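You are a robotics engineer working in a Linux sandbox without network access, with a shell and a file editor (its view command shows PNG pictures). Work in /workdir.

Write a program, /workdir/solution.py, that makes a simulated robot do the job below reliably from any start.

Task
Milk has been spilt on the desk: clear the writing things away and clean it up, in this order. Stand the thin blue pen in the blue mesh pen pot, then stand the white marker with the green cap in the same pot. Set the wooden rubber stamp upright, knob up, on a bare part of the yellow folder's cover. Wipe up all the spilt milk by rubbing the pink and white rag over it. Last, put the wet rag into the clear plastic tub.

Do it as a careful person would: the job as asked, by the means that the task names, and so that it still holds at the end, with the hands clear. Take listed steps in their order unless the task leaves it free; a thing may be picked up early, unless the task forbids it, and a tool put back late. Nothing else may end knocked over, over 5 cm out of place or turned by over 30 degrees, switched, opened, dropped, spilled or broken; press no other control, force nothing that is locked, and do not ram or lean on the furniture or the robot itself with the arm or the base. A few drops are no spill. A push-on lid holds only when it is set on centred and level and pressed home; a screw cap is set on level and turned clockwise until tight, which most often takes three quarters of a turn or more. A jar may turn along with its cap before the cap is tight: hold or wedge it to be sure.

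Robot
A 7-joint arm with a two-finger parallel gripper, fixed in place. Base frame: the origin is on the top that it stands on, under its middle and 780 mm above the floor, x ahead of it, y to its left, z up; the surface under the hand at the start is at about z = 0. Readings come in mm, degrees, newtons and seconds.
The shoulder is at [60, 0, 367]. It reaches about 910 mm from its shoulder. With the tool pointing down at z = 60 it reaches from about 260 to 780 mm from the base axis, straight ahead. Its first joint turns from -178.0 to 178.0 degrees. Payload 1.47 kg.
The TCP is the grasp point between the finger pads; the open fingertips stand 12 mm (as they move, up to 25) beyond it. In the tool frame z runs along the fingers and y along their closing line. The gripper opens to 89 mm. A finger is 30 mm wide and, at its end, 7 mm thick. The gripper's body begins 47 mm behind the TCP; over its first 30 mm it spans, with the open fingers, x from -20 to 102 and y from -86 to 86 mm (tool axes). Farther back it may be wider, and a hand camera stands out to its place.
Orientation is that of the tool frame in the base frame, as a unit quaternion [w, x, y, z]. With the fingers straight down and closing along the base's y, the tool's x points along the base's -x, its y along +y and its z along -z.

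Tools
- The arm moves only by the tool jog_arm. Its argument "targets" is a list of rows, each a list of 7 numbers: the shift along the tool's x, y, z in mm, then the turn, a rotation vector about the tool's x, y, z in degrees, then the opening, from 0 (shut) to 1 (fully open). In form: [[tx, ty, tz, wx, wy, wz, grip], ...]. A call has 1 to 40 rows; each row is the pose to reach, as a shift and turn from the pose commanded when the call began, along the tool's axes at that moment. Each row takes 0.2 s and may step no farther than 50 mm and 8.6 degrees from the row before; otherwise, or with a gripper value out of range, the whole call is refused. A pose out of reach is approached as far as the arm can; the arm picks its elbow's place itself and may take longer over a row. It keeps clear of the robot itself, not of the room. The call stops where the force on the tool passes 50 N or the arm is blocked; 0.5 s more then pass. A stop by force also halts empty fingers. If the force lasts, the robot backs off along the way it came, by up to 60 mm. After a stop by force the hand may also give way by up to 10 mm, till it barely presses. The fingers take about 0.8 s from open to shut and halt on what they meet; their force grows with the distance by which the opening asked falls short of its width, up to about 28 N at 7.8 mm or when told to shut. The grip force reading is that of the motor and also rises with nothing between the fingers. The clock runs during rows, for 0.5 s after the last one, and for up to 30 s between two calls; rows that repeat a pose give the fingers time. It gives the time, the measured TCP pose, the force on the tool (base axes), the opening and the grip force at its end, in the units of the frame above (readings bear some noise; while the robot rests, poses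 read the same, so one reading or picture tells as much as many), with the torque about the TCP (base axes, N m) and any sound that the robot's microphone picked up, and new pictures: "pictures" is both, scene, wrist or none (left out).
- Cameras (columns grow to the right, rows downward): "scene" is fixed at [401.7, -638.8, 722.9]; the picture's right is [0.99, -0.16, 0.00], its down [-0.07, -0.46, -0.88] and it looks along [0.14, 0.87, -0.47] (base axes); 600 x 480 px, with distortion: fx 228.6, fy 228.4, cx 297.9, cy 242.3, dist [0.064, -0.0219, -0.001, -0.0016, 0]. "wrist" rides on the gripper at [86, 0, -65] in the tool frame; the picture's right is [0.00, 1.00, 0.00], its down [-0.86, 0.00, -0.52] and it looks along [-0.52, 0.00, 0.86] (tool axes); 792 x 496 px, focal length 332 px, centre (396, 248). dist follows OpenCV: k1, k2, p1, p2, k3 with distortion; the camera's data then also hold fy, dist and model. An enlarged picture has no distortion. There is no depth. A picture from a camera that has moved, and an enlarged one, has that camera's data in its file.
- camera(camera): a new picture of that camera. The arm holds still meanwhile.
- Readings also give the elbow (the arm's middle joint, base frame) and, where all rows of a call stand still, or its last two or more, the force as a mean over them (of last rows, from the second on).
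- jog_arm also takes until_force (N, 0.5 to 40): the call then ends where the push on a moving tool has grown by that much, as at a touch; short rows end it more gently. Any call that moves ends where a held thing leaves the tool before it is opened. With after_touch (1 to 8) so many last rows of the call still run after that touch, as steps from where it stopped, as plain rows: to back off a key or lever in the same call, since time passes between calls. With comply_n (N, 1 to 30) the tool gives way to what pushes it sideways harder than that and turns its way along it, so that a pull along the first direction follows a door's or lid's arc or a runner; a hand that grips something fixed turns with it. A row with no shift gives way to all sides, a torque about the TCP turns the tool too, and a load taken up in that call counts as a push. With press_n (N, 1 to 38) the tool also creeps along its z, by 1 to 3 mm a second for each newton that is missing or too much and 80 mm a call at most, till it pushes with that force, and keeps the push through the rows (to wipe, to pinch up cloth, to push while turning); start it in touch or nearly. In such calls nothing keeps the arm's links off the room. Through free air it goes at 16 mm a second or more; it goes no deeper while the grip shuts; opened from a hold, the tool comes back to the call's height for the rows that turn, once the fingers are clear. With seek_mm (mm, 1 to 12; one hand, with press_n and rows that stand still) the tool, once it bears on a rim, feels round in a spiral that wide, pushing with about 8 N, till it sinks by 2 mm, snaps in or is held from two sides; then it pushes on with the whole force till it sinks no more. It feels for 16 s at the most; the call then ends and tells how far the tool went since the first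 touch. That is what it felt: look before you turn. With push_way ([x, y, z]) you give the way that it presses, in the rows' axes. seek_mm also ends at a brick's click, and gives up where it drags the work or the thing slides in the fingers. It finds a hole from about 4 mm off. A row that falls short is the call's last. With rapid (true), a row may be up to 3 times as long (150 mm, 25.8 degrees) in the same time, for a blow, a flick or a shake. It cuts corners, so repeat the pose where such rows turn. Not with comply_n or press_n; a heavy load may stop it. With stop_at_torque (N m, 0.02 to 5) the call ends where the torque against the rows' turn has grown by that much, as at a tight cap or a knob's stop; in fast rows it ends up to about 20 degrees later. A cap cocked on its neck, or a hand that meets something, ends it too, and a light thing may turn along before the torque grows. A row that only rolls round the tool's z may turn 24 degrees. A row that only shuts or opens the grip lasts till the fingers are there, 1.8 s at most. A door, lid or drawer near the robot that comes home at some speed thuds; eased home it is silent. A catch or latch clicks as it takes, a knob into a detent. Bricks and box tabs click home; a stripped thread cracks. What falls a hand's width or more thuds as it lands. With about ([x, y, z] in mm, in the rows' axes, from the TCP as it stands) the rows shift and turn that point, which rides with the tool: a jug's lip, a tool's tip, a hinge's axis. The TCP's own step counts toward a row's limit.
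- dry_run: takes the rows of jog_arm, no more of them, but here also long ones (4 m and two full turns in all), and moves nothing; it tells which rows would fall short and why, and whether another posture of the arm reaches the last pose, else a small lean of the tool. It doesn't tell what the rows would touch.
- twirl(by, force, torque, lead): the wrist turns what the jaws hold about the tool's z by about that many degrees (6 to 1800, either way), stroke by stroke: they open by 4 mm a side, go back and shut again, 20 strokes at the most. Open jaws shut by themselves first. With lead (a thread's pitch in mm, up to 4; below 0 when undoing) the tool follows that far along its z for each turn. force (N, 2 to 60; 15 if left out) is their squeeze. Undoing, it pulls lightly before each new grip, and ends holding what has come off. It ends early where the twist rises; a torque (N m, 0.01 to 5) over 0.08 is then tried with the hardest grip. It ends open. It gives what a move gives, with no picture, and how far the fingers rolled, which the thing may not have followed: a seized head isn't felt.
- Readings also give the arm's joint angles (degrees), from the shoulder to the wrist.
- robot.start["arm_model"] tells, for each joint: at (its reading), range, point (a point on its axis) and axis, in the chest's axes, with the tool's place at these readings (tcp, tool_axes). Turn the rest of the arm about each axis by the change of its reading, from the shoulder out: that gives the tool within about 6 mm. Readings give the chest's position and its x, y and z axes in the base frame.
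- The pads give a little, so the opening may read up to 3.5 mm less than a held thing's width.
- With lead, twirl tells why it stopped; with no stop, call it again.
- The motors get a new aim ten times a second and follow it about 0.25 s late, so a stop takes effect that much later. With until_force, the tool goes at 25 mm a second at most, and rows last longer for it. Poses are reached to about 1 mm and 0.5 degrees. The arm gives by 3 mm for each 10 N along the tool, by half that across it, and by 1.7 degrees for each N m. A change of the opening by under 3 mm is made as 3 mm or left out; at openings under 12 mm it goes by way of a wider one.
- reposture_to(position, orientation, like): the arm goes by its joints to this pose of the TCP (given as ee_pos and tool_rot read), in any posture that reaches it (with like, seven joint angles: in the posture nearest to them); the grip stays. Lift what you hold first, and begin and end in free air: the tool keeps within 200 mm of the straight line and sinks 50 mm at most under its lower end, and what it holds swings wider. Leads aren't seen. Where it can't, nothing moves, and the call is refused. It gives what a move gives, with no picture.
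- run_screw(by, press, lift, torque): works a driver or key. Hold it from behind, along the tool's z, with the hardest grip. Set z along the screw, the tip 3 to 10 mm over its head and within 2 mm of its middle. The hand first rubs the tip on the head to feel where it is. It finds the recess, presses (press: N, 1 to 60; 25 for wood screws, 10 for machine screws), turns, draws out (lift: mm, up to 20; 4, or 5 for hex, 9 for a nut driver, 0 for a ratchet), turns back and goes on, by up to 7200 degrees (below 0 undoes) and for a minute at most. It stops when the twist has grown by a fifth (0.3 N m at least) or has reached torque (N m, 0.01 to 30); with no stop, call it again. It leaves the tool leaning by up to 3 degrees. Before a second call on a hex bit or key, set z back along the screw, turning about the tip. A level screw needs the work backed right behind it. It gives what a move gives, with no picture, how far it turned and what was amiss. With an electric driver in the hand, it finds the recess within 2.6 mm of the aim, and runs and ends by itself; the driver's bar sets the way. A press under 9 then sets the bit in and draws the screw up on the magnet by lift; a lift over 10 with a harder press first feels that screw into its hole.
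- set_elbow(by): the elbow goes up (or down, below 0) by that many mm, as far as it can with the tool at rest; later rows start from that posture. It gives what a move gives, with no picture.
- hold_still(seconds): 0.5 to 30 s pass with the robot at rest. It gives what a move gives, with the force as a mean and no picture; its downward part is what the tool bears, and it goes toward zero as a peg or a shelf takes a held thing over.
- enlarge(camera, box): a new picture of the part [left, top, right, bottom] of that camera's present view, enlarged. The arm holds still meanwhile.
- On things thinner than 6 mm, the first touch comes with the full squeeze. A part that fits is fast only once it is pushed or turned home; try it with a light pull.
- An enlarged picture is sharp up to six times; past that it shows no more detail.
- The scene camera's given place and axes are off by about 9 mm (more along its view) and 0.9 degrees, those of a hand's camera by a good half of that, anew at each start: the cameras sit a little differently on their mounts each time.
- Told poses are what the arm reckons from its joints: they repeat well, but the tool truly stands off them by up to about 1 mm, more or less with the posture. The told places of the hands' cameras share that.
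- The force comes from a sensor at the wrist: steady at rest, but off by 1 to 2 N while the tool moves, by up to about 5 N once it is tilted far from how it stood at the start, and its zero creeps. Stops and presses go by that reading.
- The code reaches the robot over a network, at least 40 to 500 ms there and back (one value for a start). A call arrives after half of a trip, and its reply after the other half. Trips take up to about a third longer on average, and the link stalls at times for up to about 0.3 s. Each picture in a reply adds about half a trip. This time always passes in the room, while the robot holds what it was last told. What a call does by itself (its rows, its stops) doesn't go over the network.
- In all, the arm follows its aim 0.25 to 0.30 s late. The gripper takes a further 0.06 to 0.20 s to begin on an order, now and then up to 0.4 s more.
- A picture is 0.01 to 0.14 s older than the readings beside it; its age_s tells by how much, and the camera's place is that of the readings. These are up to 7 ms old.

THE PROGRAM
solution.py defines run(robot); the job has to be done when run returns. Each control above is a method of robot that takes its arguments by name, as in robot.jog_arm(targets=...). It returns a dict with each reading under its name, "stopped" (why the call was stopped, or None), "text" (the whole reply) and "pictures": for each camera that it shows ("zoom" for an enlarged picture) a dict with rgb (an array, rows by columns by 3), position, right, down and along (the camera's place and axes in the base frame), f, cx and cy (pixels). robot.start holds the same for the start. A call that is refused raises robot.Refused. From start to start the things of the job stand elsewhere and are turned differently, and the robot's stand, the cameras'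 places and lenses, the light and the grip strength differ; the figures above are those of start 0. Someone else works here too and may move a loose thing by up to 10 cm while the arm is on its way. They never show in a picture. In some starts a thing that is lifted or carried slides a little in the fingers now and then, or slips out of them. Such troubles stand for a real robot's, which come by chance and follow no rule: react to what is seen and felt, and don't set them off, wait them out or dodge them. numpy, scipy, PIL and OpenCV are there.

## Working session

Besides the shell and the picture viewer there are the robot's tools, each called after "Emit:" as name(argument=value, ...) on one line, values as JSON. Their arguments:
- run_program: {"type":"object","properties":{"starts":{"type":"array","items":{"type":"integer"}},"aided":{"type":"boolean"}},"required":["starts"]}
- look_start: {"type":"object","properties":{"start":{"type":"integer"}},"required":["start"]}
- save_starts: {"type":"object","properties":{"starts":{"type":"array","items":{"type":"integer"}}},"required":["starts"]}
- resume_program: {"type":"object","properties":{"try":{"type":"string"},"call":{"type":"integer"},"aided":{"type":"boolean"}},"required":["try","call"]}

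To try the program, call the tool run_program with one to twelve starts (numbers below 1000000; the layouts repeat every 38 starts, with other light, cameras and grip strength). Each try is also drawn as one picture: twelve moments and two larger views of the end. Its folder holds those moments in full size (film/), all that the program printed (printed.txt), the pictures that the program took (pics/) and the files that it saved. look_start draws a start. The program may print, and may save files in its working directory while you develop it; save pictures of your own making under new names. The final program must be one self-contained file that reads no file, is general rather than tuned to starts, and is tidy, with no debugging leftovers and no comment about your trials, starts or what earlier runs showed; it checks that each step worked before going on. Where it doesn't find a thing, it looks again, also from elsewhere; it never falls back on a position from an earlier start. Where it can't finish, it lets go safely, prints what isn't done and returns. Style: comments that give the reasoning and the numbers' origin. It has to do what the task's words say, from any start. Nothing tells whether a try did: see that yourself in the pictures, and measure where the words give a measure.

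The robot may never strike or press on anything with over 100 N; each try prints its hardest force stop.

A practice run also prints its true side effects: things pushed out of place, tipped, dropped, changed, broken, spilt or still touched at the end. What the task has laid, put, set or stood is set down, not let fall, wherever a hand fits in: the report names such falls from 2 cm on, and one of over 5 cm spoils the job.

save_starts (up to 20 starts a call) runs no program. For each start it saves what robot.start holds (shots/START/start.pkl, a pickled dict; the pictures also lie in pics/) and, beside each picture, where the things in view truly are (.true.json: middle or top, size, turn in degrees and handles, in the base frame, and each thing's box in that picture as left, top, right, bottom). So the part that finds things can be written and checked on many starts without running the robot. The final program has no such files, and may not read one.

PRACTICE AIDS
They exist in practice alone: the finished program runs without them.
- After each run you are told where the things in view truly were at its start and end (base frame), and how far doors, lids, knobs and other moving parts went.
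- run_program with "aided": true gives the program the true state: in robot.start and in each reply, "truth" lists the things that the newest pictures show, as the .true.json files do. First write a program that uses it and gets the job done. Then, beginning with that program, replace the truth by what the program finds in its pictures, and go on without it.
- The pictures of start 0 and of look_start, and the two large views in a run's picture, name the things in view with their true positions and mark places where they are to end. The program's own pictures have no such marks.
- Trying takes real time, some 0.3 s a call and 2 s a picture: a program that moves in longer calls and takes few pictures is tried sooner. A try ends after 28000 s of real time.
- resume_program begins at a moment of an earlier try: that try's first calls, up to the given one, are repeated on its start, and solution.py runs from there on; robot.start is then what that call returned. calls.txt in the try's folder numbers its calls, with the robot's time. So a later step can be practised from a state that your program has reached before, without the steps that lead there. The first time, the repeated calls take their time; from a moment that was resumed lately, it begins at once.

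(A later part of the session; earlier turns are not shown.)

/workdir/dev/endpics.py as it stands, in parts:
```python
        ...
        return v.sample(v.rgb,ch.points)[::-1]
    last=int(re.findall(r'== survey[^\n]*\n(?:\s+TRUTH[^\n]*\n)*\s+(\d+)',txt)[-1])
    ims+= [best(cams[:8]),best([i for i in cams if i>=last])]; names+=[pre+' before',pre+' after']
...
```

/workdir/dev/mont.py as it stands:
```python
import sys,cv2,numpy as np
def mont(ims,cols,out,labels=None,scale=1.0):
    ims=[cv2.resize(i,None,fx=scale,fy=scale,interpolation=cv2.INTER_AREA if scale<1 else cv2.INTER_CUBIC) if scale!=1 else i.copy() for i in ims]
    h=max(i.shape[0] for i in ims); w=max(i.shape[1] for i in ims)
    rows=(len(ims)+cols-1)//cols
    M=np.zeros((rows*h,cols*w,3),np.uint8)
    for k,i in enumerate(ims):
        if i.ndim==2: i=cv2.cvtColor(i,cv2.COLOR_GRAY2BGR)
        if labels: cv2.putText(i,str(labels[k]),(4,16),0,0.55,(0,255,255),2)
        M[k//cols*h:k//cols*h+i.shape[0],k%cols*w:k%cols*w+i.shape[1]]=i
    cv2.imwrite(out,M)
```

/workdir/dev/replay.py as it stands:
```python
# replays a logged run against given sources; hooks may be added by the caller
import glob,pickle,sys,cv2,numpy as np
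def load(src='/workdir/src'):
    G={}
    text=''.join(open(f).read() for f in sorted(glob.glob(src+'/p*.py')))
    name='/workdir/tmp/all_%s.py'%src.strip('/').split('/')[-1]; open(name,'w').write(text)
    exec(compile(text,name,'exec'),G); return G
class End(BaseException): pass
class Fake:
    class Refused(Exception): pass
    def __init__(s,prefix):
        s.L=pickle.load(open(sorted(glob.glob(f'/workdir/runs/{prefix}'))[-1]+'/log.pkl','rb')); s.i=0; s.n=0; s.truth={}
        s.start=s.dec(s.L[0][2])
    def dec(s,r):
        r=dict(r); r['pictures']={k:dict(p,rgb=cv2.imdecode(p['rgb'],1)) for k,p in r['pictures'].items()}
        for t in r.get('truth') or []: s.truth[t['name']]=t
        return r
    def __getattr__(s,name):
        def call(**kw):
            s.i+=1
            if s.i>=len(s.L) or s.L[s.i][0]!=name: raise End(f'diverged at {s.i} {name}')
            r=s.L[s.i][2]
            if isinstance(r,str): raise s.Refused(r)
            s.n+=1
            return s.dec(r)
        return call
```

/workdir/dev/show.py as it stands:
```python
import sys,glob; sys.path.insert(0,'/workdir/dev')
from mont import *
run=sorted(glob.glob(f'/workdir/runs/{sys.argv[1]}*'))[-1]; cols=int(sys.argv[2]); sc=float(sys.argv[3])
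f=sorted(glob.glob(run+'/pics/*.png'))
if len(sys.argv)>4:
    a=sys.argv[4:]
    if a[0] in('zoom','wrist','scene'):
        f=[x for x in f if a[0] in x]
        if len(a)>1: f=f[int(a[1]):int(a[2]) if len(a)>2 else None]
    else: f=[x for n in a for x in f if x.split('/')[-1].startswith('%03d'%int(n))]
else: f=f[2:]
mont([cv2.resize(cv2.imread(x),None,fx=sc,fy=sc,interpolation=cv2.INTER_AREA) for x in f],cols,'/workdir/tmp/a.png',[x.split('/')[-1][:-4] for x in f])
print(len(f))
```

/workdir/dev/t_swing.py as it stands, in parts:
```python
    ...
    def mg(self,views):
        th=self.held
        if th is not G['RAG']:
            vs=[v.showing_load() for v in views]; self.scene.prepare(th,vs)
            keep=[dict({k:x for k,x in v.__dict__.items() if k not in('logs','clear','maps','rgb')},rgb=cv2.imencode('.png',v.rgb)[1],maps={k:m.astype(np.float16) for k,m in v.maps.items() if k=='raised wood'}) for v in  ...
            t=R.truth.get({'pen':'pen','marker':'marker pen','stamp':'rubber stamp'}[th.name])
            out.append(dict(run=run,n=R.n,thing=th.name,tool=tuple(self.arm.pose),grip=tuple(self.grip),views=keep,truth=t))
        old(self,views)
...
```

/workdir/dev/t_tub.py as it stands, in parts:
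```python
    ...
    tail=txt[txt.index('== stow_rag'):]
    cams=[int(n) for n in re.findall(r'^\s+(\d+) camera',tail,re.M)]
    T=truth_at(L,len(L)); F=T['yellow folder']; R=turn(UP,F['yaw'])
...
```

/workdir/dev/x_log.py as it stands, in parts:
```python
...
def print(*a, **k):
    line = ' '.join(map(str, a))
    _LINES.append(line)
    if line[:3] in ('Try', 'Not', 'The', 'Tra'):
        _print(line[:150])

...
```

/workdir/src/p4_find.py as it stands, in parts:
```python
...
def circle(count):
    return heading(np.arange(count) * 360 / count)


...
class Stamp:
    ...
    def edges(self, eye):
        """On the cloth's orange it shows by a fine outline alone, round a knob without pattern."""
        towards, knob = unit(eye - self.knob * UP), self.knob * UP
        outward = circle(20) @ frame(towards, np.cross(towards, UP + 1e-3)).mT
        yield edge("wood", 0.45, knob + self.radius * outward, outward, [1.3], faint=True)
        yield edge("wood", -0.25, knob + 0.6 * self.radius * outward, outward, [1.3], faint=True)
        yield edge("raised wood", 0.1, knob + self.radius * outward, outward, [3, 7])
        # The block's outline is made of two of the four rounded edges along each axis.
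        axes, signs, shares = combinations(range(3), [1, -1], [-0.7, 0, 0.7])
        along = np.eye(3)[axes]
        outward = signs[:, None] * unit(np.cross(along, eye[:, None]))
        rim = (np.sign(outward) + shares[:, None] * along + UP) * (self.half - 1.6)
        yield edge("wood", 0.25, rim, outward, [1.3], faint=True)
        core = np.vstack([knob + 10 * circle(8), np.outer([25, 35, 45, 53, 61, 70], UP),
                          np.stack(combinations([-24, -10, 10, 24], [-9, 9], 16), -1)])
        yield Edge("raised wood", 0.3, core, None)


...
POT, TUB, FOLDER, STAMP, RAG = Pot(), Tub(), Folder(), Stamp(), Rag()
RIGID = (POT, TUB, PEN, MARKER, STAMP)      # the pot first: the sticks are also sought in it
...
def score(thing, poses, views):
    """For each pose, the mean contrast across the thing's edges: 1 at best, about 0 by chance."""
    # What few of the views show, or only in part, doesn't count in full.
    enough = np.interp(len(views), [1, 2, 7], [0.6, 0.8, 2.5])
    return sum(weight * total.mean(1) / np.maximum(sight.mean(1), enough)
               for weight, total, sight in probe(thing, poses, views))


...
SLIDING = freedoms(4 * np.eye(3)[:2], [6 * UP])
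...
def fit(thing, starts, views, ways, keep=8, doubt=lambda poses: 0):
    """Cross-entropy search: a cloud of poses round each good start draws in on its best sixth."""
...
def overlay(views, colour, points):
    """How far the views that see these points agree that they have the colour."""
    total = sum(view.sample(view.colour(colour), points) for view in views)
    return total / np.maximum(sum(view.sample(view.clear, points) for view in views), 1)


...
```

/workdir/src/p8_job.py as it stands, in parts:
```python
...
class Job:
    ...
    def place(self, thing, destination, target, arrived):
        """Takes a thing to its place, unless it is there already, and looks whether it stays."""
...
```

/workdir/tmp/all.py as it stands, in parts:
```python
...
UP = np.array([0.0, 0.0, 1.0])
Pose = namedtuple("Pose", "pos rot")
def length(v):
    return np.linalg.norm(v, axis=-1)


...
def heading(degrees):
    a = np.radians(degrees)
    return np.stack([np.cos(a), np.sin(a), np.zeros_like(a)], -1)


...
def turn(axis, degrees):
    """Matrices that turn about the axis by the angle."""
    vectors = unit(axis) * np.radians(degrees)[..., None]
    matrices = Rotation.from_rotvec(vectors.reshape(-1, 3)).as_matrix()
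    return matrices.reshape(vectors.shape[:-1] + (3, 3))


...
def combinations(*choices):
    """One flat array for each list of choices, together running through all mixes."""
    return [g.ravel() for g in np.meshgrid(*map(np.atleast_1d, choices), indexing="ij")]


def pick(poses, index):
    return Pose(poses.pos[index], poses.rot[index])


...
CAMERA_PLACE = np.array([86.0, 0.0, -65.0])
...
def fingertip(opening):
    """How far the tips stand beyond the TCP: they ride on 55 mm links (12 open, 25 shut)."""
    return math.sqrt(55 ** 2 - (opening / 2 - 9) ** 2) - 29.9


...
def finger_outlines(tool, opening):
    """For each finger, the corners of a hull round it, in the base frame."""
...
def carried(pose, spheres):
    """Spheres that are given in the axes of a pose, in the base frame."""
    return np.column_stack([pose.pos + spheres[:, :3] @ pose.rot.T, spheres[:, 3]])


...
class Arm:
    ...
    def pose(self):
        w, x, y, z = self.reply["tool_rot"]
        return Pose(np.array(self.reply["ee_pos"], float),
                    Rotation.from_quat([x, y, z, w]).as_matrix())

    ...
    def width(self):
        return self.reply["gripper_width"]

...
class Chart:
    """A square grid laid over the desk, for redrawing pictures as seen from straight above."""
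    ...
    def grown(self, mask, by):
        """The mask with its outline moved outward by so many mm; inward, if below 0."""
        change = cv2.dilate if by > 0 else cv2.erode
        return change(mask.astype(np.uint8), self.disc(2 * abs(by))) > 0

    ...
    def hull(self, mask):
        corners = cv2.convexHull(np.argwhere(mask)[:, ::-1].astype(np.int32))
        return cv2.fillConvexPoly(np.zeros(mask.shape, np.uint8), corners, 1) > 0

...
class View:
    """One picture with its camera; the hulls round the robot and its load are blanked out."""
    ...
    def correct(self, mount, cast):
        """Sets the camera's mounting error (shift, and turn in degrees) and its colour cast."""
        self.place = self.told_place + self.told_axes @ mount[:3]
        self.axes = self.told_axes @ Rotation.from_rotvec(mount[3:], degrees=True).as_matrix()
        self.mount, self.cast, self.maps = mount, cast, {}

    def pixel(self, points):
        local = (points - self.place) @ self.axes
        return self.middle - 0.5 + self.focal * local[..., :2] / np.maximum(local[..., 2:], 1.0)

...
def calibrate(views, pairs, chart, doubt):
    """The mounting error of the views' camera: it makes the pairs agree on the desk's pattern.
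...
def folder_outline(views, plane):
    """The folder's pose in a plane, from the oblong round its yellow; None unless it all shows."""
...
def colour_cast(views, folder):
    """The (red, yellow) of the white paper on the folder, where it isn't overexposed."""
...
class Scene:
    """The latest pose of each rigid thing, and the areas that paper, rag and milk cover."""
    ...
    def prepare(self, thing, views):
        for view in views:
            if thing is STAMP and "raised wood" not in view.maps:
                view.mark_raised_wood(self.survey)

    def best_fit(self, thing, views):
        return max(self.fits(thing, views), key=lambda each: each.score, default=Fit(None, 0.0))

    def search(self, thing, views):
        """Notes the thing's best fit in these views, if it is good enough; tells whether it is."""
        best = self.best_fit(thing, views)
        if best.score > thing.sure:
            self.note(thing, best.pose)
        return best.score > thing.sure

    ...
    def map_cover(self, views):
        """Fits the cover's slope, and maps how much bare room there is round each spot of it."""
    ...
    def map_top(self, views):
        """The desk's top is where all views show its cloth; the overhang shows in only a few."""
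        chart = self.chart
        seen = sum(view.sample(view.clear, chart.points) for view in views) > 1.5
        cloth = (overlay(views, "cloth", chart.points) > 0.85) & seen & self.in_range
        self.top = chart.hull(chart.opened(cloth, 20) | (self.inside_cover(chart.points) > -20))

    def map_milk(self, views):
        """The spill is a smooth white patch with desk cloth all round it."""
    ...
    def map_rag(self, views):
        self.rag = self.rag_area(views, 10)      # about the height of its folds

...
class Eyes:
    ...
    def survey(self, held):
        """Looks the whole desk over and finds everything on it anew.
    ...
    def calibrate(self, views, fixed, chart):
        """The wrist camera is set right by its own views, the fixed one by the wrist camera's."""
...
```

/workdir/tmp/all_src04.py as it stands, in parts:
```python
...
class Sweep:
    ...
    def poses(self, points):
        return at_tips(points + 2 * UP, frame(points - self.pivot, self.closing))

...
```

```bash
cd /workdir
awk '{printf "%s:%s:%s ", $1,$2,substr($4,1,4)}' runs/040_start5032/calls.txt | cut -c2300-4600; echo; cat dev/x_drop.py dev/x_stages.py dev/x_short.py dev/t_random.py
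```

```text
247.6:dry_ 167:250.3:jog_ 168:251.5:jog_ 169:251.5:dry_ 170:252.9:jog_ 171:254.5:jog_ 172:256.8:repo 173:256.9:came 174:258.4:repo 175:258.5:came 176:258.6:enla 177:262.4:repo 178:262.5:came 179:266.4:repo 180:266.5:came 181:266.7:enla 182:268.6:repo 183:268.6:came 184:271.2:repo 185:271.3:came 186:271.4:enla 187:279.0:repo 188:279.1:came 189:280.6:repo 190:280.7:came 191:283.2:repo 192:283.3:came 193:288.3:repo 194:288.4:came 195:290.5:repo 196:290.5:came 197:292.3:repo 198:292.4:came 199:294.2:jog_ 200:297.0:repo 201:297.1:came 202:298.6:repo 203:298.7:came 204:298.8:enla 205:303.0:repo 206:303.1:came 207:307.3:repo 208:307.4:came 209:307.5:enla 210:309.5:repo 211:309.6:came 212:311.4:repo 213:311.5:came 214:311.6:enla 215:318.4:repo 216:318.4:came 217:320.1:repo 218:320.1:came 219:322.1:repo 220:322.2:came 221:326.6:repo 222:326.6:came 223:328.2:repo 224:328.3:came 225:330.3:repo 226:330.4:came 227:331.5:dry_ 228:332.5:jog_ 229:333.3:jog_ 230:336.7:repo 231:336.8:came 232:338.5:repo 233:340.3:repo 234:340.3:came 235:340.5:enla 236:343.3:repo 237:343.4:came 238:347.2:repo 239:347.3:came 240:347.4:enla 241:349.3:repo 242:349.4:came 243:351.3:repo 244:351.4:came 245:351.5:enla 246:357.3:repo 247:357.4:came 248:359.4:repo 249:359.5:came 250:361.3:repo 251:361.4:came 252:364.3:repo 253:364.4:came 254:365.9:repo 255:366.0:came 256:367.4:repo 257:367.5:came 258:368.4:dry_ 259:369.4:jog_ 260:370.2:jog_ 261:373.0:repo 262:373.1:came 263:374.5:repo 264:374.6:came 265:374.7:enla 266:377.7:repo 267:377.8:came 268:381.0:repo 269:381.0:came 270:381.2:enla 271:383.6:repo 272:383.7:came 273:386.1:repo 274:386.2:came 275:386.3:enla 276:392.9:repo 277:393.0:came 278:395.1:repo 279:395.2:came 280:397.1:repo 281:397.2:came 282:400.8:repo 283:400.9:came 284:402.9:repo 285:402.9:came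 286:405.8:repo 287:405.8:came 288:407.6:jog_ 289:410.6:repo 290:410.7:came 291:412.9:repo 292:413.0:came 293:413.1:enla 294:417.1:repo 295:417.1:came 296:421.1:repo 297:421.3:came 298:421.4:enla 299:423.4:repo 300:423.5:came 301:426.1:repo 302:426.1:came 303:426.3:enla 304:432.2:repo 305:432.3:came 306:434.4:repo 307:434.4:came 308:436.5:repo 309:436.5:came 310:441.1:repo 311:441.1:came 312:442.7:repo 313:442.8:came 314:445.3:repo 315:445.4:came 316:446.5:dry_ 317:447.7:jog_ 318:448.5:jog_ 319:452.5:



# ---- development add-on: stages a dropped thing, to try the recovery from there ----
_LAYOUTS = {(550, -91): 0, (451, -81): 1, (580, 38): 2, (405, -429): 3, (402, -412): 4, (443, -87): 5, (445, -74): 6, (247, -371): 7, (567, -13): 8, (641, -20): 9, (393, -408): 10, (523, -95): 11, (679, 15): 12, (605, 15): 13, (583, -53): 14, (597, 0): 15, (491, -77): 16, (606, -8): 17, (488, -84): 18, (226, -353): 19, (623, 21): 20, (414, -69): 21, (474, -77): 22, (641, -38): 23, (526, -84): 24, (530, -74): 25, (500, -88): 26, (605, -65): 29, (405, 432): 28, (464, -85): 30, (284, -420): 31, (553, 7): 32, (455, -100): 33, (395, -82): 34, (416, -83): 35, (530, -88): 36, (403, -82): 37}

def _spot(scene, where):
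    tub = scene.poses[TUB]
    return {'tub': tub.pos, 'rim': tub.pos + tub.rot @ [0, 55, 0], 'wall': tub.pos + tub.rot @ [0, -85, 0], 'pot': scene.poses[POT].pos,
            'milk': scene.chart.points[scene.milk].mean(0), 'rag': scene.chart.points[scene.rag].mean(0),
            'paper': scene.in_room(-50, -50), 'cover': scene.in_room(100, -50), 'edge': scene.in_room(40, -185)}[where]
_bring = Job.bring_over
def _dropping(self, destination, target, opening):
    if _stage and self.held.name == _stage[0]:
        arm, where = self.arm, _stage[1]
        _stage.clear()
        middle = np.zeros(3) if self.held is RAG else _centre(self.held, compose(arm.pose, self.grip)) - arm.pose.pos
        rot, spot = arm.pose.rot, _spot(self.scene, where) - level(middle)
        high = 300 if self.held is RAG else 230
        arm.go(*arm.way_up(high - arm.pose.pos[2]))
        rot = turn(UP, bearing(spot) - bearing(arm.pose.pos)) @ rot
        spot = _spot(self.scene, where) - level(rot @ arm.pose.rot.T @ middle)
        arm.go(Pose(at_height(spot, high), rot))
        if self.held is not RAG:
            arm.follow(Pose(at_height(spot, 150), rot), until_force=4)
        arm.set_jaws(FULL_OPENING)
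        arm.rest(2.0)
        raise Trouble(f'STAGED {self.held.name} over {where}')
    return _bring(self, destination, target, opening)
Job.bring_over = _dropping
_stage, _whole = [], _run
def _staged(robot):
    job = Job(robot)
    job.persist(lambda: None)
    pot = job.scene.poses[POT].pos[:2]
    number = _LAYOUTS[min(_LAYOUTS, key=lambda key: length(pot - key))]
    _stage.extend(_STAGES[number])
    steps = {'pen': [job.stand_pen], 'marker': [job.stand_marker], 'stamp': [job.set_stamp], 'rag': [job.stand_pen, job.stand_marker, job.wipe_milk, job.stow_rag]}[_stage[0]]
    print('The steps:', *_stage, [job.persist(step) for step in steps])
_run = _staged
_STAGES = {9: ('marker', 'milk'), 13: ('marker', 'rim')}


# ---- development add-on: only the first three steps; keeps the scene at each choice of a grip ----
_scenes = []
_choose = Job.choose_grip
def _kept_choose(self, thing, destination):
    s = self.scene
    _scenes.append(dict(thing=thing.name, poses={t.name: tuple(p) for t, p in s.poses.items()}, joints=self.arm.joints, top=s.top, milk=s.milk, bare=s.bare, rag=s.rag, room=tuple(s.room)))
    pickle.dump(_scenes, open('scenes.pkl', 'wb'))
    return _choose(self, thing, destination)
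Job.choose_grip = _kept_choose
def _short(robot):
    job = Job(robot)
    print('The steps:', job.persist(job.stand_pen), job.persist(job.stand_marker, 4), job.persist(job.set_stamp))
_run = _short
# share of random resting places from which a thing can be taken
import sys; sys.path.insert(0,'dev')
from t_plan import *
from multiprocessing import Pool
exec(os.environ.get('PATCH',''))
def one(seed):
    rng=np.random.default_rng(seed); i=seed%38
    try: S=scene_of(layout(i))
    except KeyError: return None
    mode=sys.argv[1]
    k=2 if mode=='tub' else seed//38%3
    th,dest=((PEN,into_pot),(MARKER,into_pot),(STAMP,onto_cover))[k]
    for earlier in (PEN,MARKER)[:k]:
        S.poses[earlier]=Pose(S.poses[POT].pos+[0,0,73],turn(UP,rng.uniform(0,360))@turn([0,1,0],15.))
    old=S.poses.pop(th); goal=S.poses[POT].pos if k<2 else S.in_room(100,0)
    for _ in range(3000):
        lying=k<2 or rng.random()<0.75
        rot=turn(UP,rng.uniform(0,360))@(turn([1,0,0],90.) if lying else np.eye(3))
        if mode=='tub': c=S.poses[TUB].pos+S.poses[TUB].rot@(rng.uniform(-1,1,3)*[60,40,0])
        else: c=level(old.pos+rng.random()*(goal-old.pos))+rng.normal(size=3)*[55,55,0]
        intub=TUB.beyond_rim(S.poses[TUB],c)<0
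        pos=c+(th.radius*lying+4*intub)*UP-(39*rot[:,2]*lying if k==2 else 0)
        p=Pose(pos,rot); sp=carried(p,th.spheres)
        if gap(S.solids(),sp[:,:3],sp[:,3])>(5 if intub else 1) and lookup(S.top.astype(np.float32),S.chart.cell(level(sp[:,:3]))).min()>.5 and length(level(c-S.poses[POT].pos))>45: break
    else: return None
    S.poses[th]=p
    J=Job(FakeRobot); J.eyes.scene=S
    near={t.name:float(gap([t.solid(q)],sp[:,:3],sp[:,3])) for t,q in S.poses.items() if t is not th}; near['fix']=float(gap(S.fixtures,sp[:,:3],sp[:,3]))
    n=min(near,key=near.get)
    story=''; cost=np.inf
    for _ in range(3):
        try: plan,o=J.choose_grip(th,dest)
        except Trouble: story+=f' nogrip({np.isfinite(grips(S,th,2*th.radius+13).cost).sum()})'; break
        grip=compose(invert(plan.pose),S.poses.pop(th)); story+=f" s{angle_between(grip.rot[:,2],-UP):.0f}c{plan.cost:.0f}"
        if plans(S,dest(S,th,grip,2*th.radius+20),th.rise,plan.joints,90): cost=plan.cost; break
        e=plans(S,aside(S,th,grip,2*th.radius+20),th.rise,plan.joints,90)
        if not e: story+=' noaside'; break
        S.poses[th]=compose(e[0].pose,grip); story+=f" aside{'U' if S.poses[th].rot[2,2]>.5 else 'L'}{e[0].cost:.0f}"
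    return seed,th.name,bool(lying),bool(intub),round(float(cost),1),n,round(near[n]),round(float(length(level(c)))),story
if __name__=='__main__':
    with Pool(int(os.environ.get('J',2))) as P: R=[r for r in P.map(one,eval(sys.argv[2]),1) if r]
    for name in ('pen','marker','stamp'):
        for intub in (False,True):
            r=[x for x in R if x[1]==name and x[3]==intub]
            if r: print(name,'tub' if intub else 'desk',len(r),'none',sum(np.isinf(x[4]) for x in r),'over 15:',sum(15<x[4]<np.inf for x in r))
    if len(sys.argv)>3:
        for x in R:
            if np.isinf(x[4]) or sys.argv[3]=='all': print(*x)
```

```bash
cd /workdir && ls runs/040_start5032/pics | grep png | sed -n 58,90p | tr '\n' ' '; python dev/show.py 040_start5032 3 0.56 wrist 44 56
```

```text
173_wrist.png 178_wrist.png 179_zoom.png 181_wrist.png 182_zoom.png 191_wrist.png 192_zoom.png 200_wrist.png 202_wrist.png 203_zoom.png 206_wrist.png 208_wrist.png 209_zoom.png 211_wrist.png 213_wrist.png 214_zoom.png 217_wrist.png 219_wrist.png 221_wrist.png 223_wrist.png 225_wrist.png 227_wrist.png 231_wrist.png 233_wrist.png 234_zoom.png 236_wrist.png 238_wrist.png 239_zoom.png 241_wrist.png 244_wrist.png 245_zoom.png 247_wrist.png 249_wrist.png 12
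```

View /workdir/tmp/a.png

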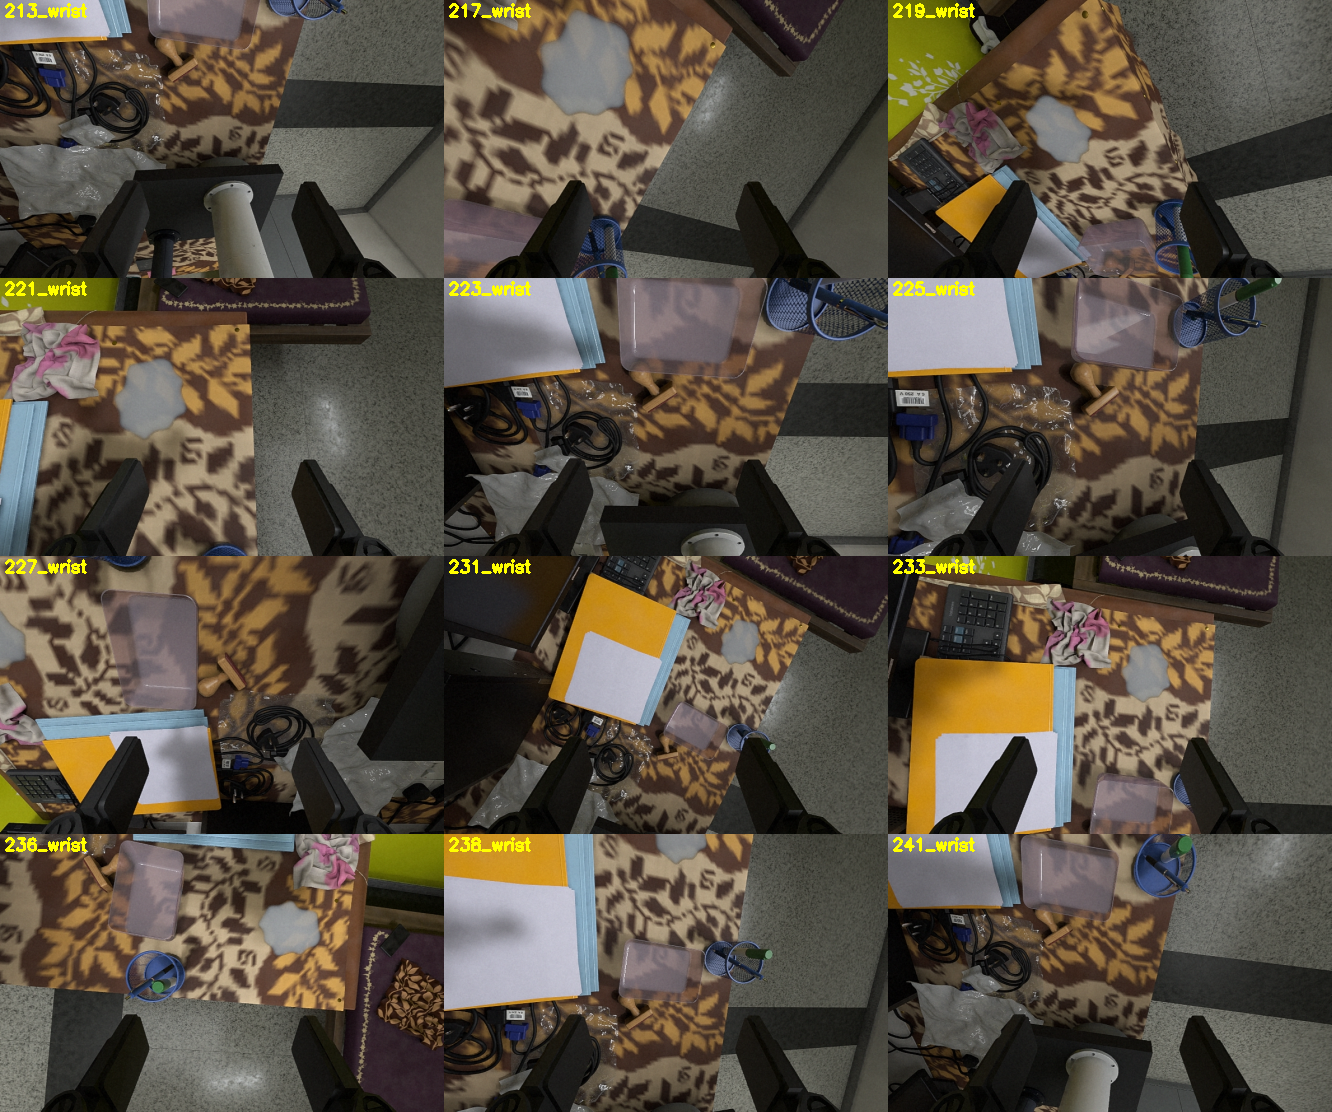

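```bash
cd /workdir && cat > dev/offline.py <<'EOF'
# rebuilds views and a scene from the pictures of a clean run
import sys,glob,json,cv2,numpy as np
sys.path.insert(0,'/workdir/dev')
from replay import load
globals().update(load(__import__('os').environ.get('SRC','/workdir/src')))
def pic(run,n):
    f=glob.glob(f'/workdir/runs/{run}/pics/{n:03d}_*.png')[0]
    d=json.load(open(f[:-4]+'.json')); d['rgb']=cv2.imread(f)[...,::-1].copy(); d['kind']=f.split('_')[-1][:-4]; return d
def numbers(run,kind='wrist'):
    return sorted(int(f.split('/')[-1].split('_')[0]) for f in glob.glob(f'/workdir/runs/{run}/pics/*_{kind}.png'))
def tool_of(p):
    A=np.stack([p[k] for k in('right','down','along')],-1)
    L=np.array([[0,1,0],[-0.857,0,-0.515],[-0.515,0,0.857]]).T
    u,_,vt=np.linalg.svd(A@L.T); R=u@vt
    return Pose(np.array(p['position'])-R@CAMERA_PLACE,R)
class Off:
    def __init__(s,run,first):
        s.run=run; s.err=(np.zeros(6),np.zeros(2))
        v=[s.view(n) for n in first[:-6]]; plane=Pose(25*UP,np.eye(3))
        s.scene=S=Scene(folder_outline(v,plane)); views=[s.view(n) for n in first[-6:]]
        mount,ag=calibrate(views,itertools.combinations(views,2),Chart(S.room.rot@[520,0,0],480,1.5),[5,.5])
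        s.err=mount,colour_cast(views,S.poses[FOLDER])
        for v in views: v.correct(*s.err)
        S.survey=views; S.map_cover(views); S.map_top(views); S.map_milk(views); S.map_rag(views)
        for t in RIGID: S.search(t,views)
    def view(s,n,width=88.8,rag=False):
        p=pic(s.run,n); tool=tool_of(p); load=[]
        if rag:
            tips=tool.pos+fingertip(0)*tool.rot[:,2]; load=[tips+np.vstack([RAG.hull,-RAG.hull@tool.rot.T])]
        v=View(p,finger_outlines(tool,width),load); v.correct(*s.err); v.n=n; return v
EOF
cat > dev/t_5032.py <<'EOF'
import sys; sys.path.insert(0,'dev')
from offline import *
np.set_printoptions(precision=1,suppress=True,linewidth=200)
run='040_start5032'; N=numbers(run); print(N[:9],N[38:])
O=Off(run,N[1:8]); S=O.scene
print({t.name:p.pos for t,p in S.poses.items()})
true=Pose(np.array([375,124,16.])-39*heading(36.),turn(UP,126.)@turn([1,0,0],90.))
print(true.rot[:,2])
del S.poses[STAMP]
i=N.index(200)
while i+6<=len(N):
    S.survey=[O.view(n) for n in N[i:i+6]]; i+=6
    S.search(TUB,S.survey); S.poses.pop(STAMP,None)
    b=S.best_fit(STAMP,S.survey); S.prepare(STAMP,S.survey)
    print('survey',S.survey[0].n,round(b.score,2),b.pose.pos+39*b.pose.rot[:,2],'true',round(fit(STAMP,pick(true,None),S.survey,SLIDING).score,2),[round(float(score(STAMP,pick(true,None),[v])[0]),2) for v in S.survey])
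    while i<len(N) and length(O.view(N[i]).place)<900 and O.view(N[i]).place[2]<340:
        c=[O.view(n) for n in N[i:i+3]]; i+=3; S.survey+=c
        b=S.best_fit(STAMP,c); t=fit(STAMP,pick(true,None),c,SLIDING)
        print('   close',c[0].n,round(b.score,2),b.pose and b.pose.pos+39*b.pose.rot[:,2],'true',round(t.score,2),t.pose.pos+39*t.pose.rot[:,2],[round(float(score(STAMP,pick(t.pose,None),[v])[0]),2) for v in c])
EOF
time python dev/t_5032.py
```

```text
[0, 4, 7, 9, 13, 15, 19, 21, 27] [191, 200, 202, 206, 208, 211, 213, 217, 219, 221, 223, 225, 227, 231, 233, 236, 238, 241, 244, 247, 249, 251, 253, 256, 258, 263, 266, 269, 272, 275, 277, 280, 282, 284, 286, 289, 291, 296, 298, 301, 303, 306, 309, 312, 314, 316, 318, 320, 322, 326, 328, 331, 333, 336, 338, 342, 344, 346, 348, 350, 352, 357, 360, 363, 365, 368, 370, 373, 375, 377, 380, 382, 384, 389, 391, 394, 396, 399, 401, 405, 407, 409, 414, 416, 419, 421, 424, 426, 430, 432, 434, 439, 441, 444, 446, 449, 451, 455, 457, 459, 461, 463, 465]
{'folder': array([555.2, 374.9,  23.9]), 'pot': array([491. , -76.7,   0. ]), 'tub': array([450.1,  70.5,   0. ]), 'pen': array([701.8, -38.9,   4.8]), 'marker': array([625.8, 134.4,   9. ]), 'stamp': array([199.,  30.,   0.])}
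[0.8 0.6 0. ]
survey 200 0.43 [366.8  95.1  39. ] true 0.45 [0.42, -0.01, 0.33, 0.38, 0.51, 0.48]
   close 217 0.44 [892.1 108.6  15.5] true 0.07 [374.7 125.1  16. ] [0.0, 0.09, 0.0]
   close 223 0.44 [376.2  97.5  15.5] true 0.63 [374.9 122.9  16. ] [0.39, 0.73, 0.78]
survey 231 0.44 [369.1 108.   39. ] true 0.5 [0.46, 0.04, 0.36, 0.43, 0.52, 0.46]
   close 247 0.42 [368.2 123.6  39. ] true 0.56 [374.4 121.9  16. ] [0.43, 0.52, 0.72]
   close 253 0.43 [370.6  97.9  39. ] true 0.68 [374.1 121.7  16. ] [0.58, 0.72, 0.73]
survey 263 0.44 [365.   91.3  39. ] true 0.5 [0.47, -0.01, 0.39, 0.45, 0.54, 0.53]
   close 280 0.45 [379.1 118.5  39. ] true 0.65 [373.9 121.2  16. ] [0.52, 0.71, 0.73]
   close 286 0.43 [351.8 108.7  39. ] true 0.65 [374.1 121.5  16. ] [0.73, 0.51, 0.72]
survey 296 0.42 [330.4 105.   15.5] true 0.4 [0.4, 0.09, 0.23, 0.3, 0.41, 0.39]
   close 312 0.48 [365.8 118.8  15.5] true 0.71 [374.4 121.8  16. ] [0.63, 0.76, 0.75]
   close 318 0.61 [903.6 193.7  15.5] true 0.0 [371.4 123.7  16. ] [0.0, 0.0, 0.0]
survey 326 0.44 [334.8 101.   15.5] true 0.46 [0.4, 0.07, 0.34, 0.41, 0.52, 0.44]
   close 342 0.44 [368.9 100.4  39. ] true 0.72 [374.1 122.5  16. ] [0.67, 0.77, 0.73]
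   close 348 0.44 [369.7 122.7  39. ] true 0.58 [375.1 121.6  16. ] [0.45, 0.53, 0.76]
survey 357 0.47 [345.5 121.3  15.5] true 0.52 [0.45, -0.01, 0.45, 0.45, 0.58, 0.58]
   close 373 0.54 [848.1 124.1  15.5] true 0.61 [373.2 121.9  16. ] [0.49, 0.66, 0.67]
   close 380 0.64 [374.1 121.1  15.5] true 0.65 [373.6 121.4  16. ] [0.71, 0.53, 0.71]
survey 389 0.43 [366.9  93.   39. ] true 0.46 [0.45, 0.01, 0.32, 0.39, 0.53, 0.48]
   close 405 0.49 [365.8 114.8  15.5] true 0.65 [374.2 122.4  16. ] [0.47, 0.76, 0.71]
survey 414 0.43 [366.9  94.1  39. ] true 0.43 [0.46, -0.0, 0.32, 0.39, 0.53, 0.47]
   close 430 0.48 [378.2  88.   15.5] true 0.65 [373.9 122.4  16. ] [0.5, 0.74, 0.71]
survey 439 0.44 [367.   94.4  39. ] true 0.45 [0.43, -0.0, 0.35, 0.42, 0.53, 0.44]
   close 455 0.47 [378.8  98.6  15.5] true 0.58 [374.5 122.1  16. ] [0.42, 0.57, 0.76]
   close 461 0.43 [376.8 100.   39. ] true 0.65 [374.7 121.8  16. ] [0.47, 0.75, 0.73]
real	0m40.734s
user	0m41.064s
sys	0m0.911s
```

```bash
cd /workdir && cat > dev/t_5032b.py <<'EOF'
import sys; sys.path.insert(0,'dev')
from offline import *
from mont import mont
run='040_start5032'; N=numbers(run)
O=Off(run,N[1:8]); S=O.scene; del S.poses[STAMP]
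i=N.index(296); S.survey=[O.view(n) for n in N[i:i+6]]; sv=list(S.survey)
c1=[O.view(n) for n in (312,314,316)]; c2=[O.view(n) for n in (318,320,322)]
S.prepare(STAMP,sv); S.survey+=c1; S.prepare(STAMP,c1); S.survey+=c2; S.prepare(STAMP,c2)
ims=[];names=[]
b=S.best_fit(STAMP,c2)
for v in c1+c2:
    im=v.rgb.copy()
    if v in c2:
        for p in v.pixel(carried(b.pose,STAMP.spheres)[:,:3]): cv2.circle(im,tuple(int(x) for x in p),3,(0,255,255),-1)
    ims.append(cv2.resize(im[...,::-1],None,fx=.55,fy=.55)); names.append(str(v.n))
for vs in (sv,c1,c2):
    m=overlay(vs,'raised wood',S.chart.points+16*UP); al=S.chart.grown(S.top,15)&S.in_range
    im=np.dstack([m*255,m*255,np.maximum(m*255,al*70)]).astype(np.uint8)[::-1][110:385,10:446]
    ims.append(im.copy()); names.append('')
mont(ims,3,'/workdir/tmp/a.png',names)
EOF
python dev/t_5032b.py
```

```text
(no output)
```

View /workdir/tmp/a.png

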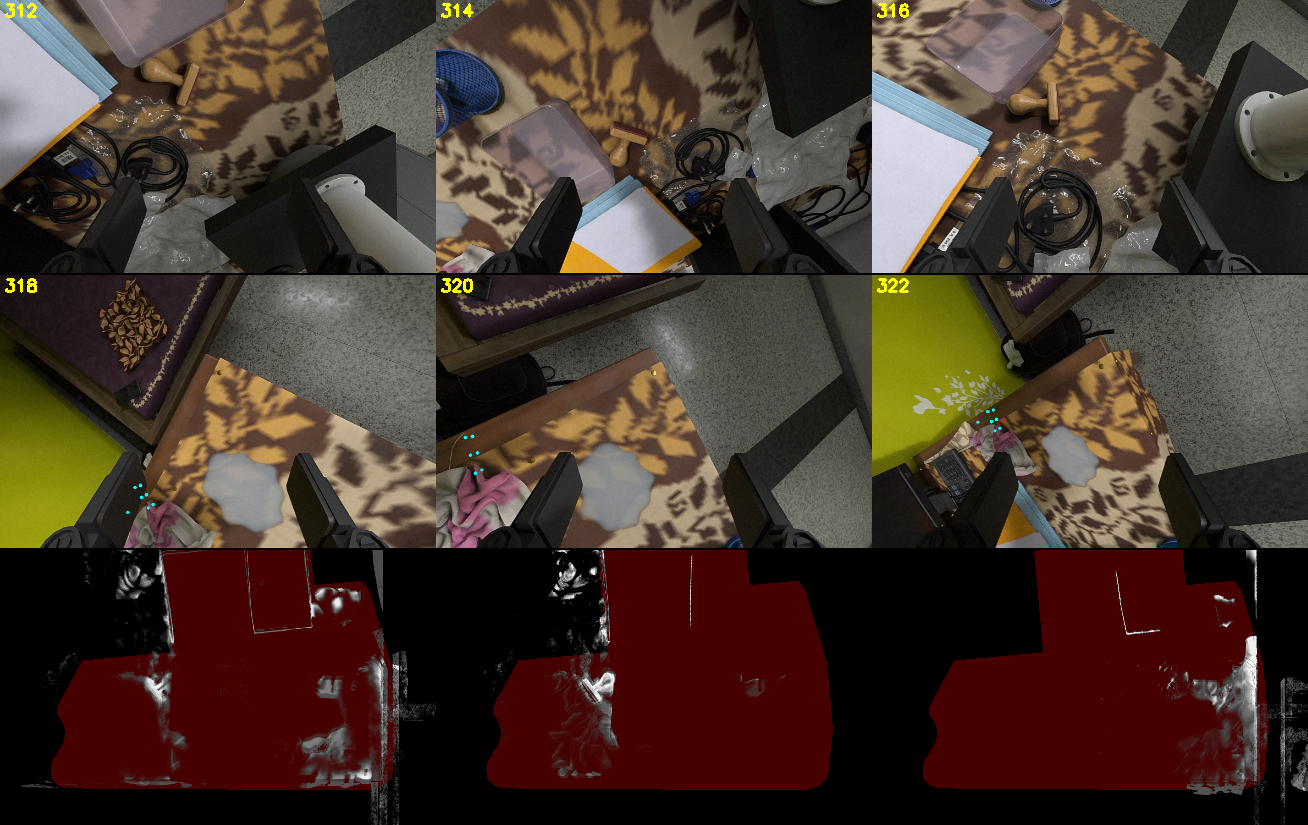

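```bash
cd /workdir && for f in runs/*/log.txt; do n=$(grep -c "fit stamp.* z\[[^]]*, -\?0\.[0-2][0-9]*\]" $f); [ "$n" -gt 0 ] && echo "$f $n $(ls -la $(dirname $f)/log.pkl 2>/dev/null | awk '{print $5}')"; done; grep -h "fit stamp" runs/03[6-9]*/log.txt | grep -v ", 1.0\] \|, 0.99\] " | cut -c1-130 | head -70; nproc; df -h /workdir | tail -1
```

```text
runs/012_start43/log.txt 3 37050405
runs/013_start47/log.txt 1 30219609
runs/014_start47/log.txt 3 36699320
runs/015_start0/log.txt 1 65613137
runs/015_start41/log.txt 1 42521223
runs/015_start58/log.txt 4 77632913
runs/020_start218/log.txt 1 63736186
runs/020_start221/log.txt 1 72592721
runs/031_start5014/log.txt 4 73137617
runs/036_start304/log.txt 26 75434388
runs/037_start348/log.txt 6 78471986
runs/037_start351/log.txt 2 23649793
runs/038_start393/log.txt 7 78232824
runs/038_start397/log.txt 2 50127512
runs/039_start418/log.txt 20 80415594
runs/039_start428/log.txt 4 33193337
      fit stamp 6v 0.48 at [476.3  40.   15.5] z[-0.9, -0.43, 0.0] err [-0.7 -1.  -4.5] 1.5s
      fit stamp 3v 0.49 at [475.1  40.2  15.5] z[-0.91, -0.42, 0.0] err [-1.9 -0.8 -4.5] 0.7s
      fit stamp 9v 0.48 at [476.3  40.   15.5] z[-0.9, -0.43, 0.0] err [-0.7 -1.  -4.5] 1.4s
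      fit stamp 3v 0.50 at [477.2  41.4  15.5] z[-0.91, -0.42, 0.0] err [ 0.2  0.4 -4.5] 0.8s
      fit stamp 6v 0.44 at [477.1  39.2  15.5] z[-0.9, -0.44, 0.0] err [ 0.1 -1.8 -4.5] 1.4s
      fit stamp 3v 0.47 at [476.2  40.2  15.5] z[-0.89, -0.46, 0.0] err [-0.8 -0.8 -4.5] 0.7s
      fit stamp 9v 0.44 at [476.9  39.5  15.5] z[-0.9, -0.44, 0.0] err [-0.1 -1.5 -4.5] 1.0s
      fit stamp 3v 0.54 at [477.4  41.4  15.5] z[-0.91, -0.42, 0.0] err [ 0.4  0.4 -4.5] 0.8s
      fit stamp 6v 0.49 at [476.3  39.8  15.5] z[-0.91, -0.42, 0.0] err [-0.7 -1.2 -4.5] 1.4s
      fit stamp 3v 0.48 at [475.3  40.4  15.5] z[-0.91, -0.42, 0.0] err [-1.7 -0.6 -4.5] 0.7s
      fit stamp 9v 0.48 at [476.2  40.   15.5] z[-0.9, -0.43, 0.0] err [-0.8 -1.  -4.5] 1.4s
      fit stamp 3v 0.49 at [476.2  41.   15.5] z[-0.9, -0.43, 0.0] err [-0.8  0.  -4.5] 0.7s
      fit stamp 6v 0.45 at [476.9  39.   15.5] z[-0.9, -0.44, 0.0] err [-0.1 -2.  -4.5] 1.5s
      fit stamp 3v 0.45 at [475.1  40.8  15.5] z[-0.91, -0.41, 0.0] err [-1.9 -0.2 -4.5] 0.7s
      fit stamp 9v 0.44 at [476.8  39.7  15.5] z[-0.9, -0.44, 0.0] err [-0.2 -1.3 -4.5] 1.4s
      fit stamp 3v 0.48 at [477.5  42.   15.5] z[-0.91, -0.41, 0.0] err [ 0.5  1.  -4.5] 0.8s
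      fit stamp 6v 0.50 at [476.9  40.3  15.5] z[-0.91, -0.41, 0.0] err [-0.1 -0.7 -4.5] 1.3s
      fit stamp 3v 0.52 at [477.5  40.2  15.5] z[-0.9, -0.43, 0.0] err [ 0.5 -0.8 -4.5] 0.8s
      fit stamp 6v 0.48 at [476.4  40.2  15.5] z[-0.9, -0.43, 0.0] err [-0.6 -0.8 -4.5] 1.5s
      fit stamp 3v 0.49 at [476.4  40.7  15.5] z[-0.9, -0.43, 0.0] err [-0.6 -0.3 -4.5] 0.7s
      fit stamp 9v 0.49 at [476.4  40.3  15.5] z[-0.9, -0.43, 0.0] err [-0.6 -0.7 -4.5] 1.5s
      fit stamp 3v 0.51 at [476.8  41.5  15.5] z[-0.91, -0.42, 0.0] err [-0.2  0.5 -4.5] 0.7s
      fit stamp 6v 0.48 at [476.3  40.   15.5] z[-0.9, -0.43, 0.0] err [-0.7 -1.  -4.5] 1.5s
      fit stamp 3v 0.50 at [475.2  40.6  15.5] z[-0.91, -0.41, 0.0] err [-1.8 -0.4 -4.5] 0.7s
      fit stamp 9v 0.49 at [476.3  40.1  15.5] z[-0.9, -0.43, 0.0] err [-0.7 -0.9 -4.5] 1.4s
      fit stamp 3v 0.50 at [476.6  40.5  15.5] z[-0.9, -0.43, 0.0] err [-0.4 -0.5 -4.5] 0.8s
      fit stamp 6v 0.60 at [192.1 -45.3  15.5] z[-0.57, -0.82, 0.0] err [-1.9 -0.3 -0.5] 1.2s
      fit stamp 6v 0.39 at [242.2  12.6  15.5] z[-0.62, -0.79, 0.0] err [14.2  7.6 -0.5] 1.2s
      fit stamp 3v 0.66 at [227.7   5.6  15.5] z[-0.57, -0.82, 0.0] err [-0.3  0.6 -0.5] 0.7s
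      fit stamp 6v 0.62 at [207.7  35.5  16.4] z[1.0, 0.01, -0.0] err [-3.3 -0.5  0.4] 1.1s
      fit stamp 6v 0.58 at [213.3  45.7  17. ] z[0.87, -0.49, -0.0] err [-2.7 -0.3  1. ] 1.4s
      fit stamp 3v 0.66 at [213.   46.5  17. ] z[0.87, -0.49, -0.0] err [-3.   0.5  1. ] 0.7s
      fit stamp 6v 0.47 at [256.2 -19.2  26.7] z[0.65, 0.76, -0.0] err [-0.8 -4.2 10.7] 1.5s
      fit stamp 3v 0.71 at [255.9 -15.6  15.5] z[0.57, 0.82, 0.0] err [-1.1 -0.6 -0.5] 0.7s
      fit stamp 6v 0.48 at [240.2 -10.6  27.9] z[0.61, -0.79, -0.0] err [ 5.2  4.4 11.9] 1.7s
      fit stamp 3v 0.69 at [234.7 -15.1  15.5] z[0.55, -0.84, 0.0] err [-0.3 -0.1 -0.5] 0.8s
      fit stamp 6v 0.37 at [951.6 184.2  15.5] z[0.17, 0.99, 0.0] err [697.6 137.2  -0.5] 1.6s
      fit stamp 2v 0.57 at [881.3 311.1  15.5] z[0.75, -0.66, 0.0] err [627.3 264.1  -0.5] 0.5s
      fit stamp 6v 0.58 at [252.3  47.7  15.5] z[0.58, -0.82, 0.0] err [-1.7  0.7 -0.5] 1.7s
      fit stamp 3v 0.63 at [253.5  47.2  15.5] z[0.58, -0.82, 0.0] err [-0.5  0.2 -0.5] 0.7s
      fit stamp 3v 0.66 at [708.4 118.8  15.5] z[-0.67, -0.74, 0.0] err [ 1.4  0.8 -0.5] 0.9s
      fit stamp 6v 0.46 at [783.6 -86.3  15.5] z[0.9, -0.44, 0.0] err [554.6 -87.3 -23.5] 1.4s
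      fit stamp 9v 0.39 at [826.4 -91.2  15.5] z[-0.97, -0.23, 0.0] err [597.4 -92.2 -23.5] 1.2s
      fit stamp 6v 0.55 at [515.4  50.7  19.5] z[0.12, -0.99, 0.0] err [-1.6  2.7 -0.5] 1.5s
      fit stamp 3v 0.62 at [515.6  50.5  19.5] z[0.13, -0.99, 0.0] err [-1.4  2.5 -0.5] 0.9s
      fit stamp 6v 0.56 at [515.3  50.6  19.5] z[0.12, -0.99, 0.0] err [-1.7  2.6 -0.5] 1.6s
      fit stamp 3v 0.62 at [515.7  50.3  19.5] z[0.13, -0.99, 0.0] err [-1.3  2.3 -0.5] 0.8s
      fit stamp 6v 0.55 at [515.2  50.7  19.5] z[0.12, -0.99, 0.0] err [-1.8  2.7 -0.5] 1.6s
      fit stamp 3v 0.61 at [515.6  50.4  19.5] z[0.12, -0.99, 0.0] err [-1.4  2.4 -0.5] 0.9s
      fit stamp 6v 0.56 at [515.2  50.7  19.5] z[0.12, -0.99, 0.0] err [-1.8  2.7 -0.5] 1.5s
      fit stamp 3v 0.62 at [515.7  50.6  19.5] z[0.12, -0.99, 0.0] err [-1.3  2.6 -0.5] 0.9s
      fit stamp 6v 0.56 at [515.3  50.8  19.5] z[0.12, -0.99, 0.0] err [-1.7  2.8 -0.5] 1.5s
      fit stamp 3v 0.61 at [515.4  50.3  19.5] z[0.13, -0.99, 0.0] err [-1.6  2.3 -0.5] 0.8s
      fit stamp 6v 0.56 at [515.2  50.6  19.5] z[0.12, -0.99, 0.0] err [-1.8  2.6 -0.5] 1.7s
      fit stamp 3v 0.63 at [515.6  50.5  19.5] z[0.13, -0.99, 0.0] err [-1.4  2.5 -0.5] 0.8s
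      fit stamp 6v 0.56 at [515.1  50.7  19.5] z[0.12, -0.99, 0.0] err [-1.9  2.7 -0.5] 1.4s
      fit stamp 3v 0.62 at [515.6  50.4  19.5] z[0.12, -0.99, 0.0] err [-1.4  2.4 -0.5] 0.8s
      fit stamp 6v 0.56 at [515.3  50.5  19.5] z[0.12, -0.99, 0.0] err [-1.7  2.5 -0.5] 1.7s
      fit stamp 3v 0.61 at [515.6  50.4  19.5] z[0.13, -0.99, 0.0] err [-1.4  2.4 -0.5] 0.9s
      fit stamp 6v 0.55 at [515.4  50.7  19.5] z[0.12, -0.99, 0.0] err [-1.6  2.7 -0.5] 1.6s
      fit stamp 3v 0.62 at [515.5  50.6  19.5] z[0.12, -0.99, 0.0] err [-1.5  2.6 -0.5] 0.9s
      fit stamp 6v 0.55 at [515.2  50.7  19.5] z[0.12, -0.99, 0.0] err [-1.8  2.7 -0.5] 1.6s
      fit stamp 3v 0.62 at [515.7  50.5  19.5] z[0.13, -0.99, 0.0] err [-1.3  2.5 -0.5] 0.8s
      fit stamp 6v 0.49 at [ 584.1 -160.1   35.5] z[0.21, -0.97, -0.06] err [ 0.1  6.9 -0.5] 1.6s
      fit stamp 3v 0.49 at [ 583.1 -162.2   35.1] z[0.21, -0.98, -0.05] err [-0.9  4.8 -0.9] 1.0s
      fit stamp 9v 0.49 at [ 583.2 -162.1   35.2] z[0.21, -0.98, -0.05] err [-0.8  4.9 -0.8] 1.5s
      fit stamp 3v 0.51 at [ 583.1 -161.9   35.2] z[0.21, -0.98, -0.05] err [-0.9  5.1 -0.8] 1.1s
2
/dev/vda        252G   15G   67G  18% /
```

```bash
cd /workdir && cat > dev/mk_corpus.py <<'EOF'
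# collects, from aided logs, the views in which the stamp was sought after it had left its first place
import sys,re,pickle,glob; sys.path.insert(0,'dev')
from offline import *
def build(run):
    L=[e for e in pickle.load(open(f'runs/{run}/log.pkl','rb')) if not isinstance(e[2],str)]
    truth={}; T=[]
    for e in L:
        for t in e[2].get('truth') or []: truth[t['name']]=t
        T.append(truth.get('rubber stamp'))
    cams=[]; surveys=[]; cases=[]; cal=None
    for line in open(f'runs/{run}/log.txt'):
        m=re.match(r'\s+(\d+) camera',line)
        if m and 'wrist' in L[int(m[1])][2]['pictures']: cams.append(int(m[1]))
        if line.startswith('== survey'): surveys.append(len(cams))
        m=re.match(r'\s+fit stamp (\d+)v',line)
        if m and surveys:
            n=int(m[1]); sv=cams[surveys[-1]:]
            if len(surveys)==1: first=list(sv) if not cases else first
            if n==6 and len(surveys)>1: cases.append(dict(views=sv[:6],survey=sv[:6],truth=T[cams[-1]]))
            elif n==6: cases.append(dict(views=first[-6:],survey=first[-6:],truth=T[cams[-1]],initial=True))
            elif n in(2,3): cases.append(dict(views=cams[-n:],survey=(sv[:6] if len(surveys)>1 else first[-6:]),truth=T[cams[-1]]))
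    keep=[];seen={}
    for c in cases:
        if c['truth'] is None: return None
        key=(tuple(np.round(np.array(c['truth']['centre'])/8)),len(c['views'])==6); seen[key]=seen.get(key,0)+1
        if seen[key]<=2: keep.append(c)
    need=set(first)|{n for c in keep for n in c['views']+c['survey']}
    return dict(run=run,first=first,cases=keep,pics={n:{k:L[n][2][k] for k in('pictures','ee_pos','tool_rot','gripper_width')} for n in need})
out=[]
for run in '012_start43 013_start47 014_start47 015_start0 015_start41 015_start58 020_start218 020_start221 036_start304 037_start348 037_start351 038_start393 038_start397 039_start418 039_start428 039_start429 039_start433'.split():
    try: d=build(run)
    except Exception as e: print(run,'ERR',repr(e)); continue
    if d: out.append(d); print(run,len(d['first']),[(len(c['views']),c['truth']['centre']) for c in d['cases']])
print(out[0]['cases'][-1]['truth'])
pickle.dump(out,open('tmp/stamp_corpus.pkl','wb'))
EOF
python dev/mk_corpus.py 2>&1 | cut -c1-420
```

```text
012_start43 ERR KeyError('ee_pos')
013_start47 ERR KeyError('ee_pos')
014_start47 ERR KeyError('ee_pos')
015_start0 ERR KeyError('ee_pos')
015_start41 ERR KeyError('ee_pos')
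015_start58 ERR KeyError('ee_pos')
020_start218 ERR KeyError('ee_pos')
020_start221 ERR KeyError('ee_pos')
036_start304 ERR KeyError('ee_pos')
037_start348 ERR KeyError('ee_pos')
037_start351 ERR KeyError('ee_pos')
038_start393 ERR KeyError('ee_pos')
038_start397 ERR KeyError('ee_pos')
039_start418 ERR KeyError('ee_pos')
039_start428 ERR KeyError('ee_pos')
039_start429 ERR KeyError('ee_pos')
039_start433 ERR KeyError('ee_pos')
Traceback (most recent call last):
  File "/workdir/dev/mk_corpus.py", line 34, in <module>
    print(out[0]['cases'][-1]['truth'])
          ~~~^^^
IndexError: list index out of range
```

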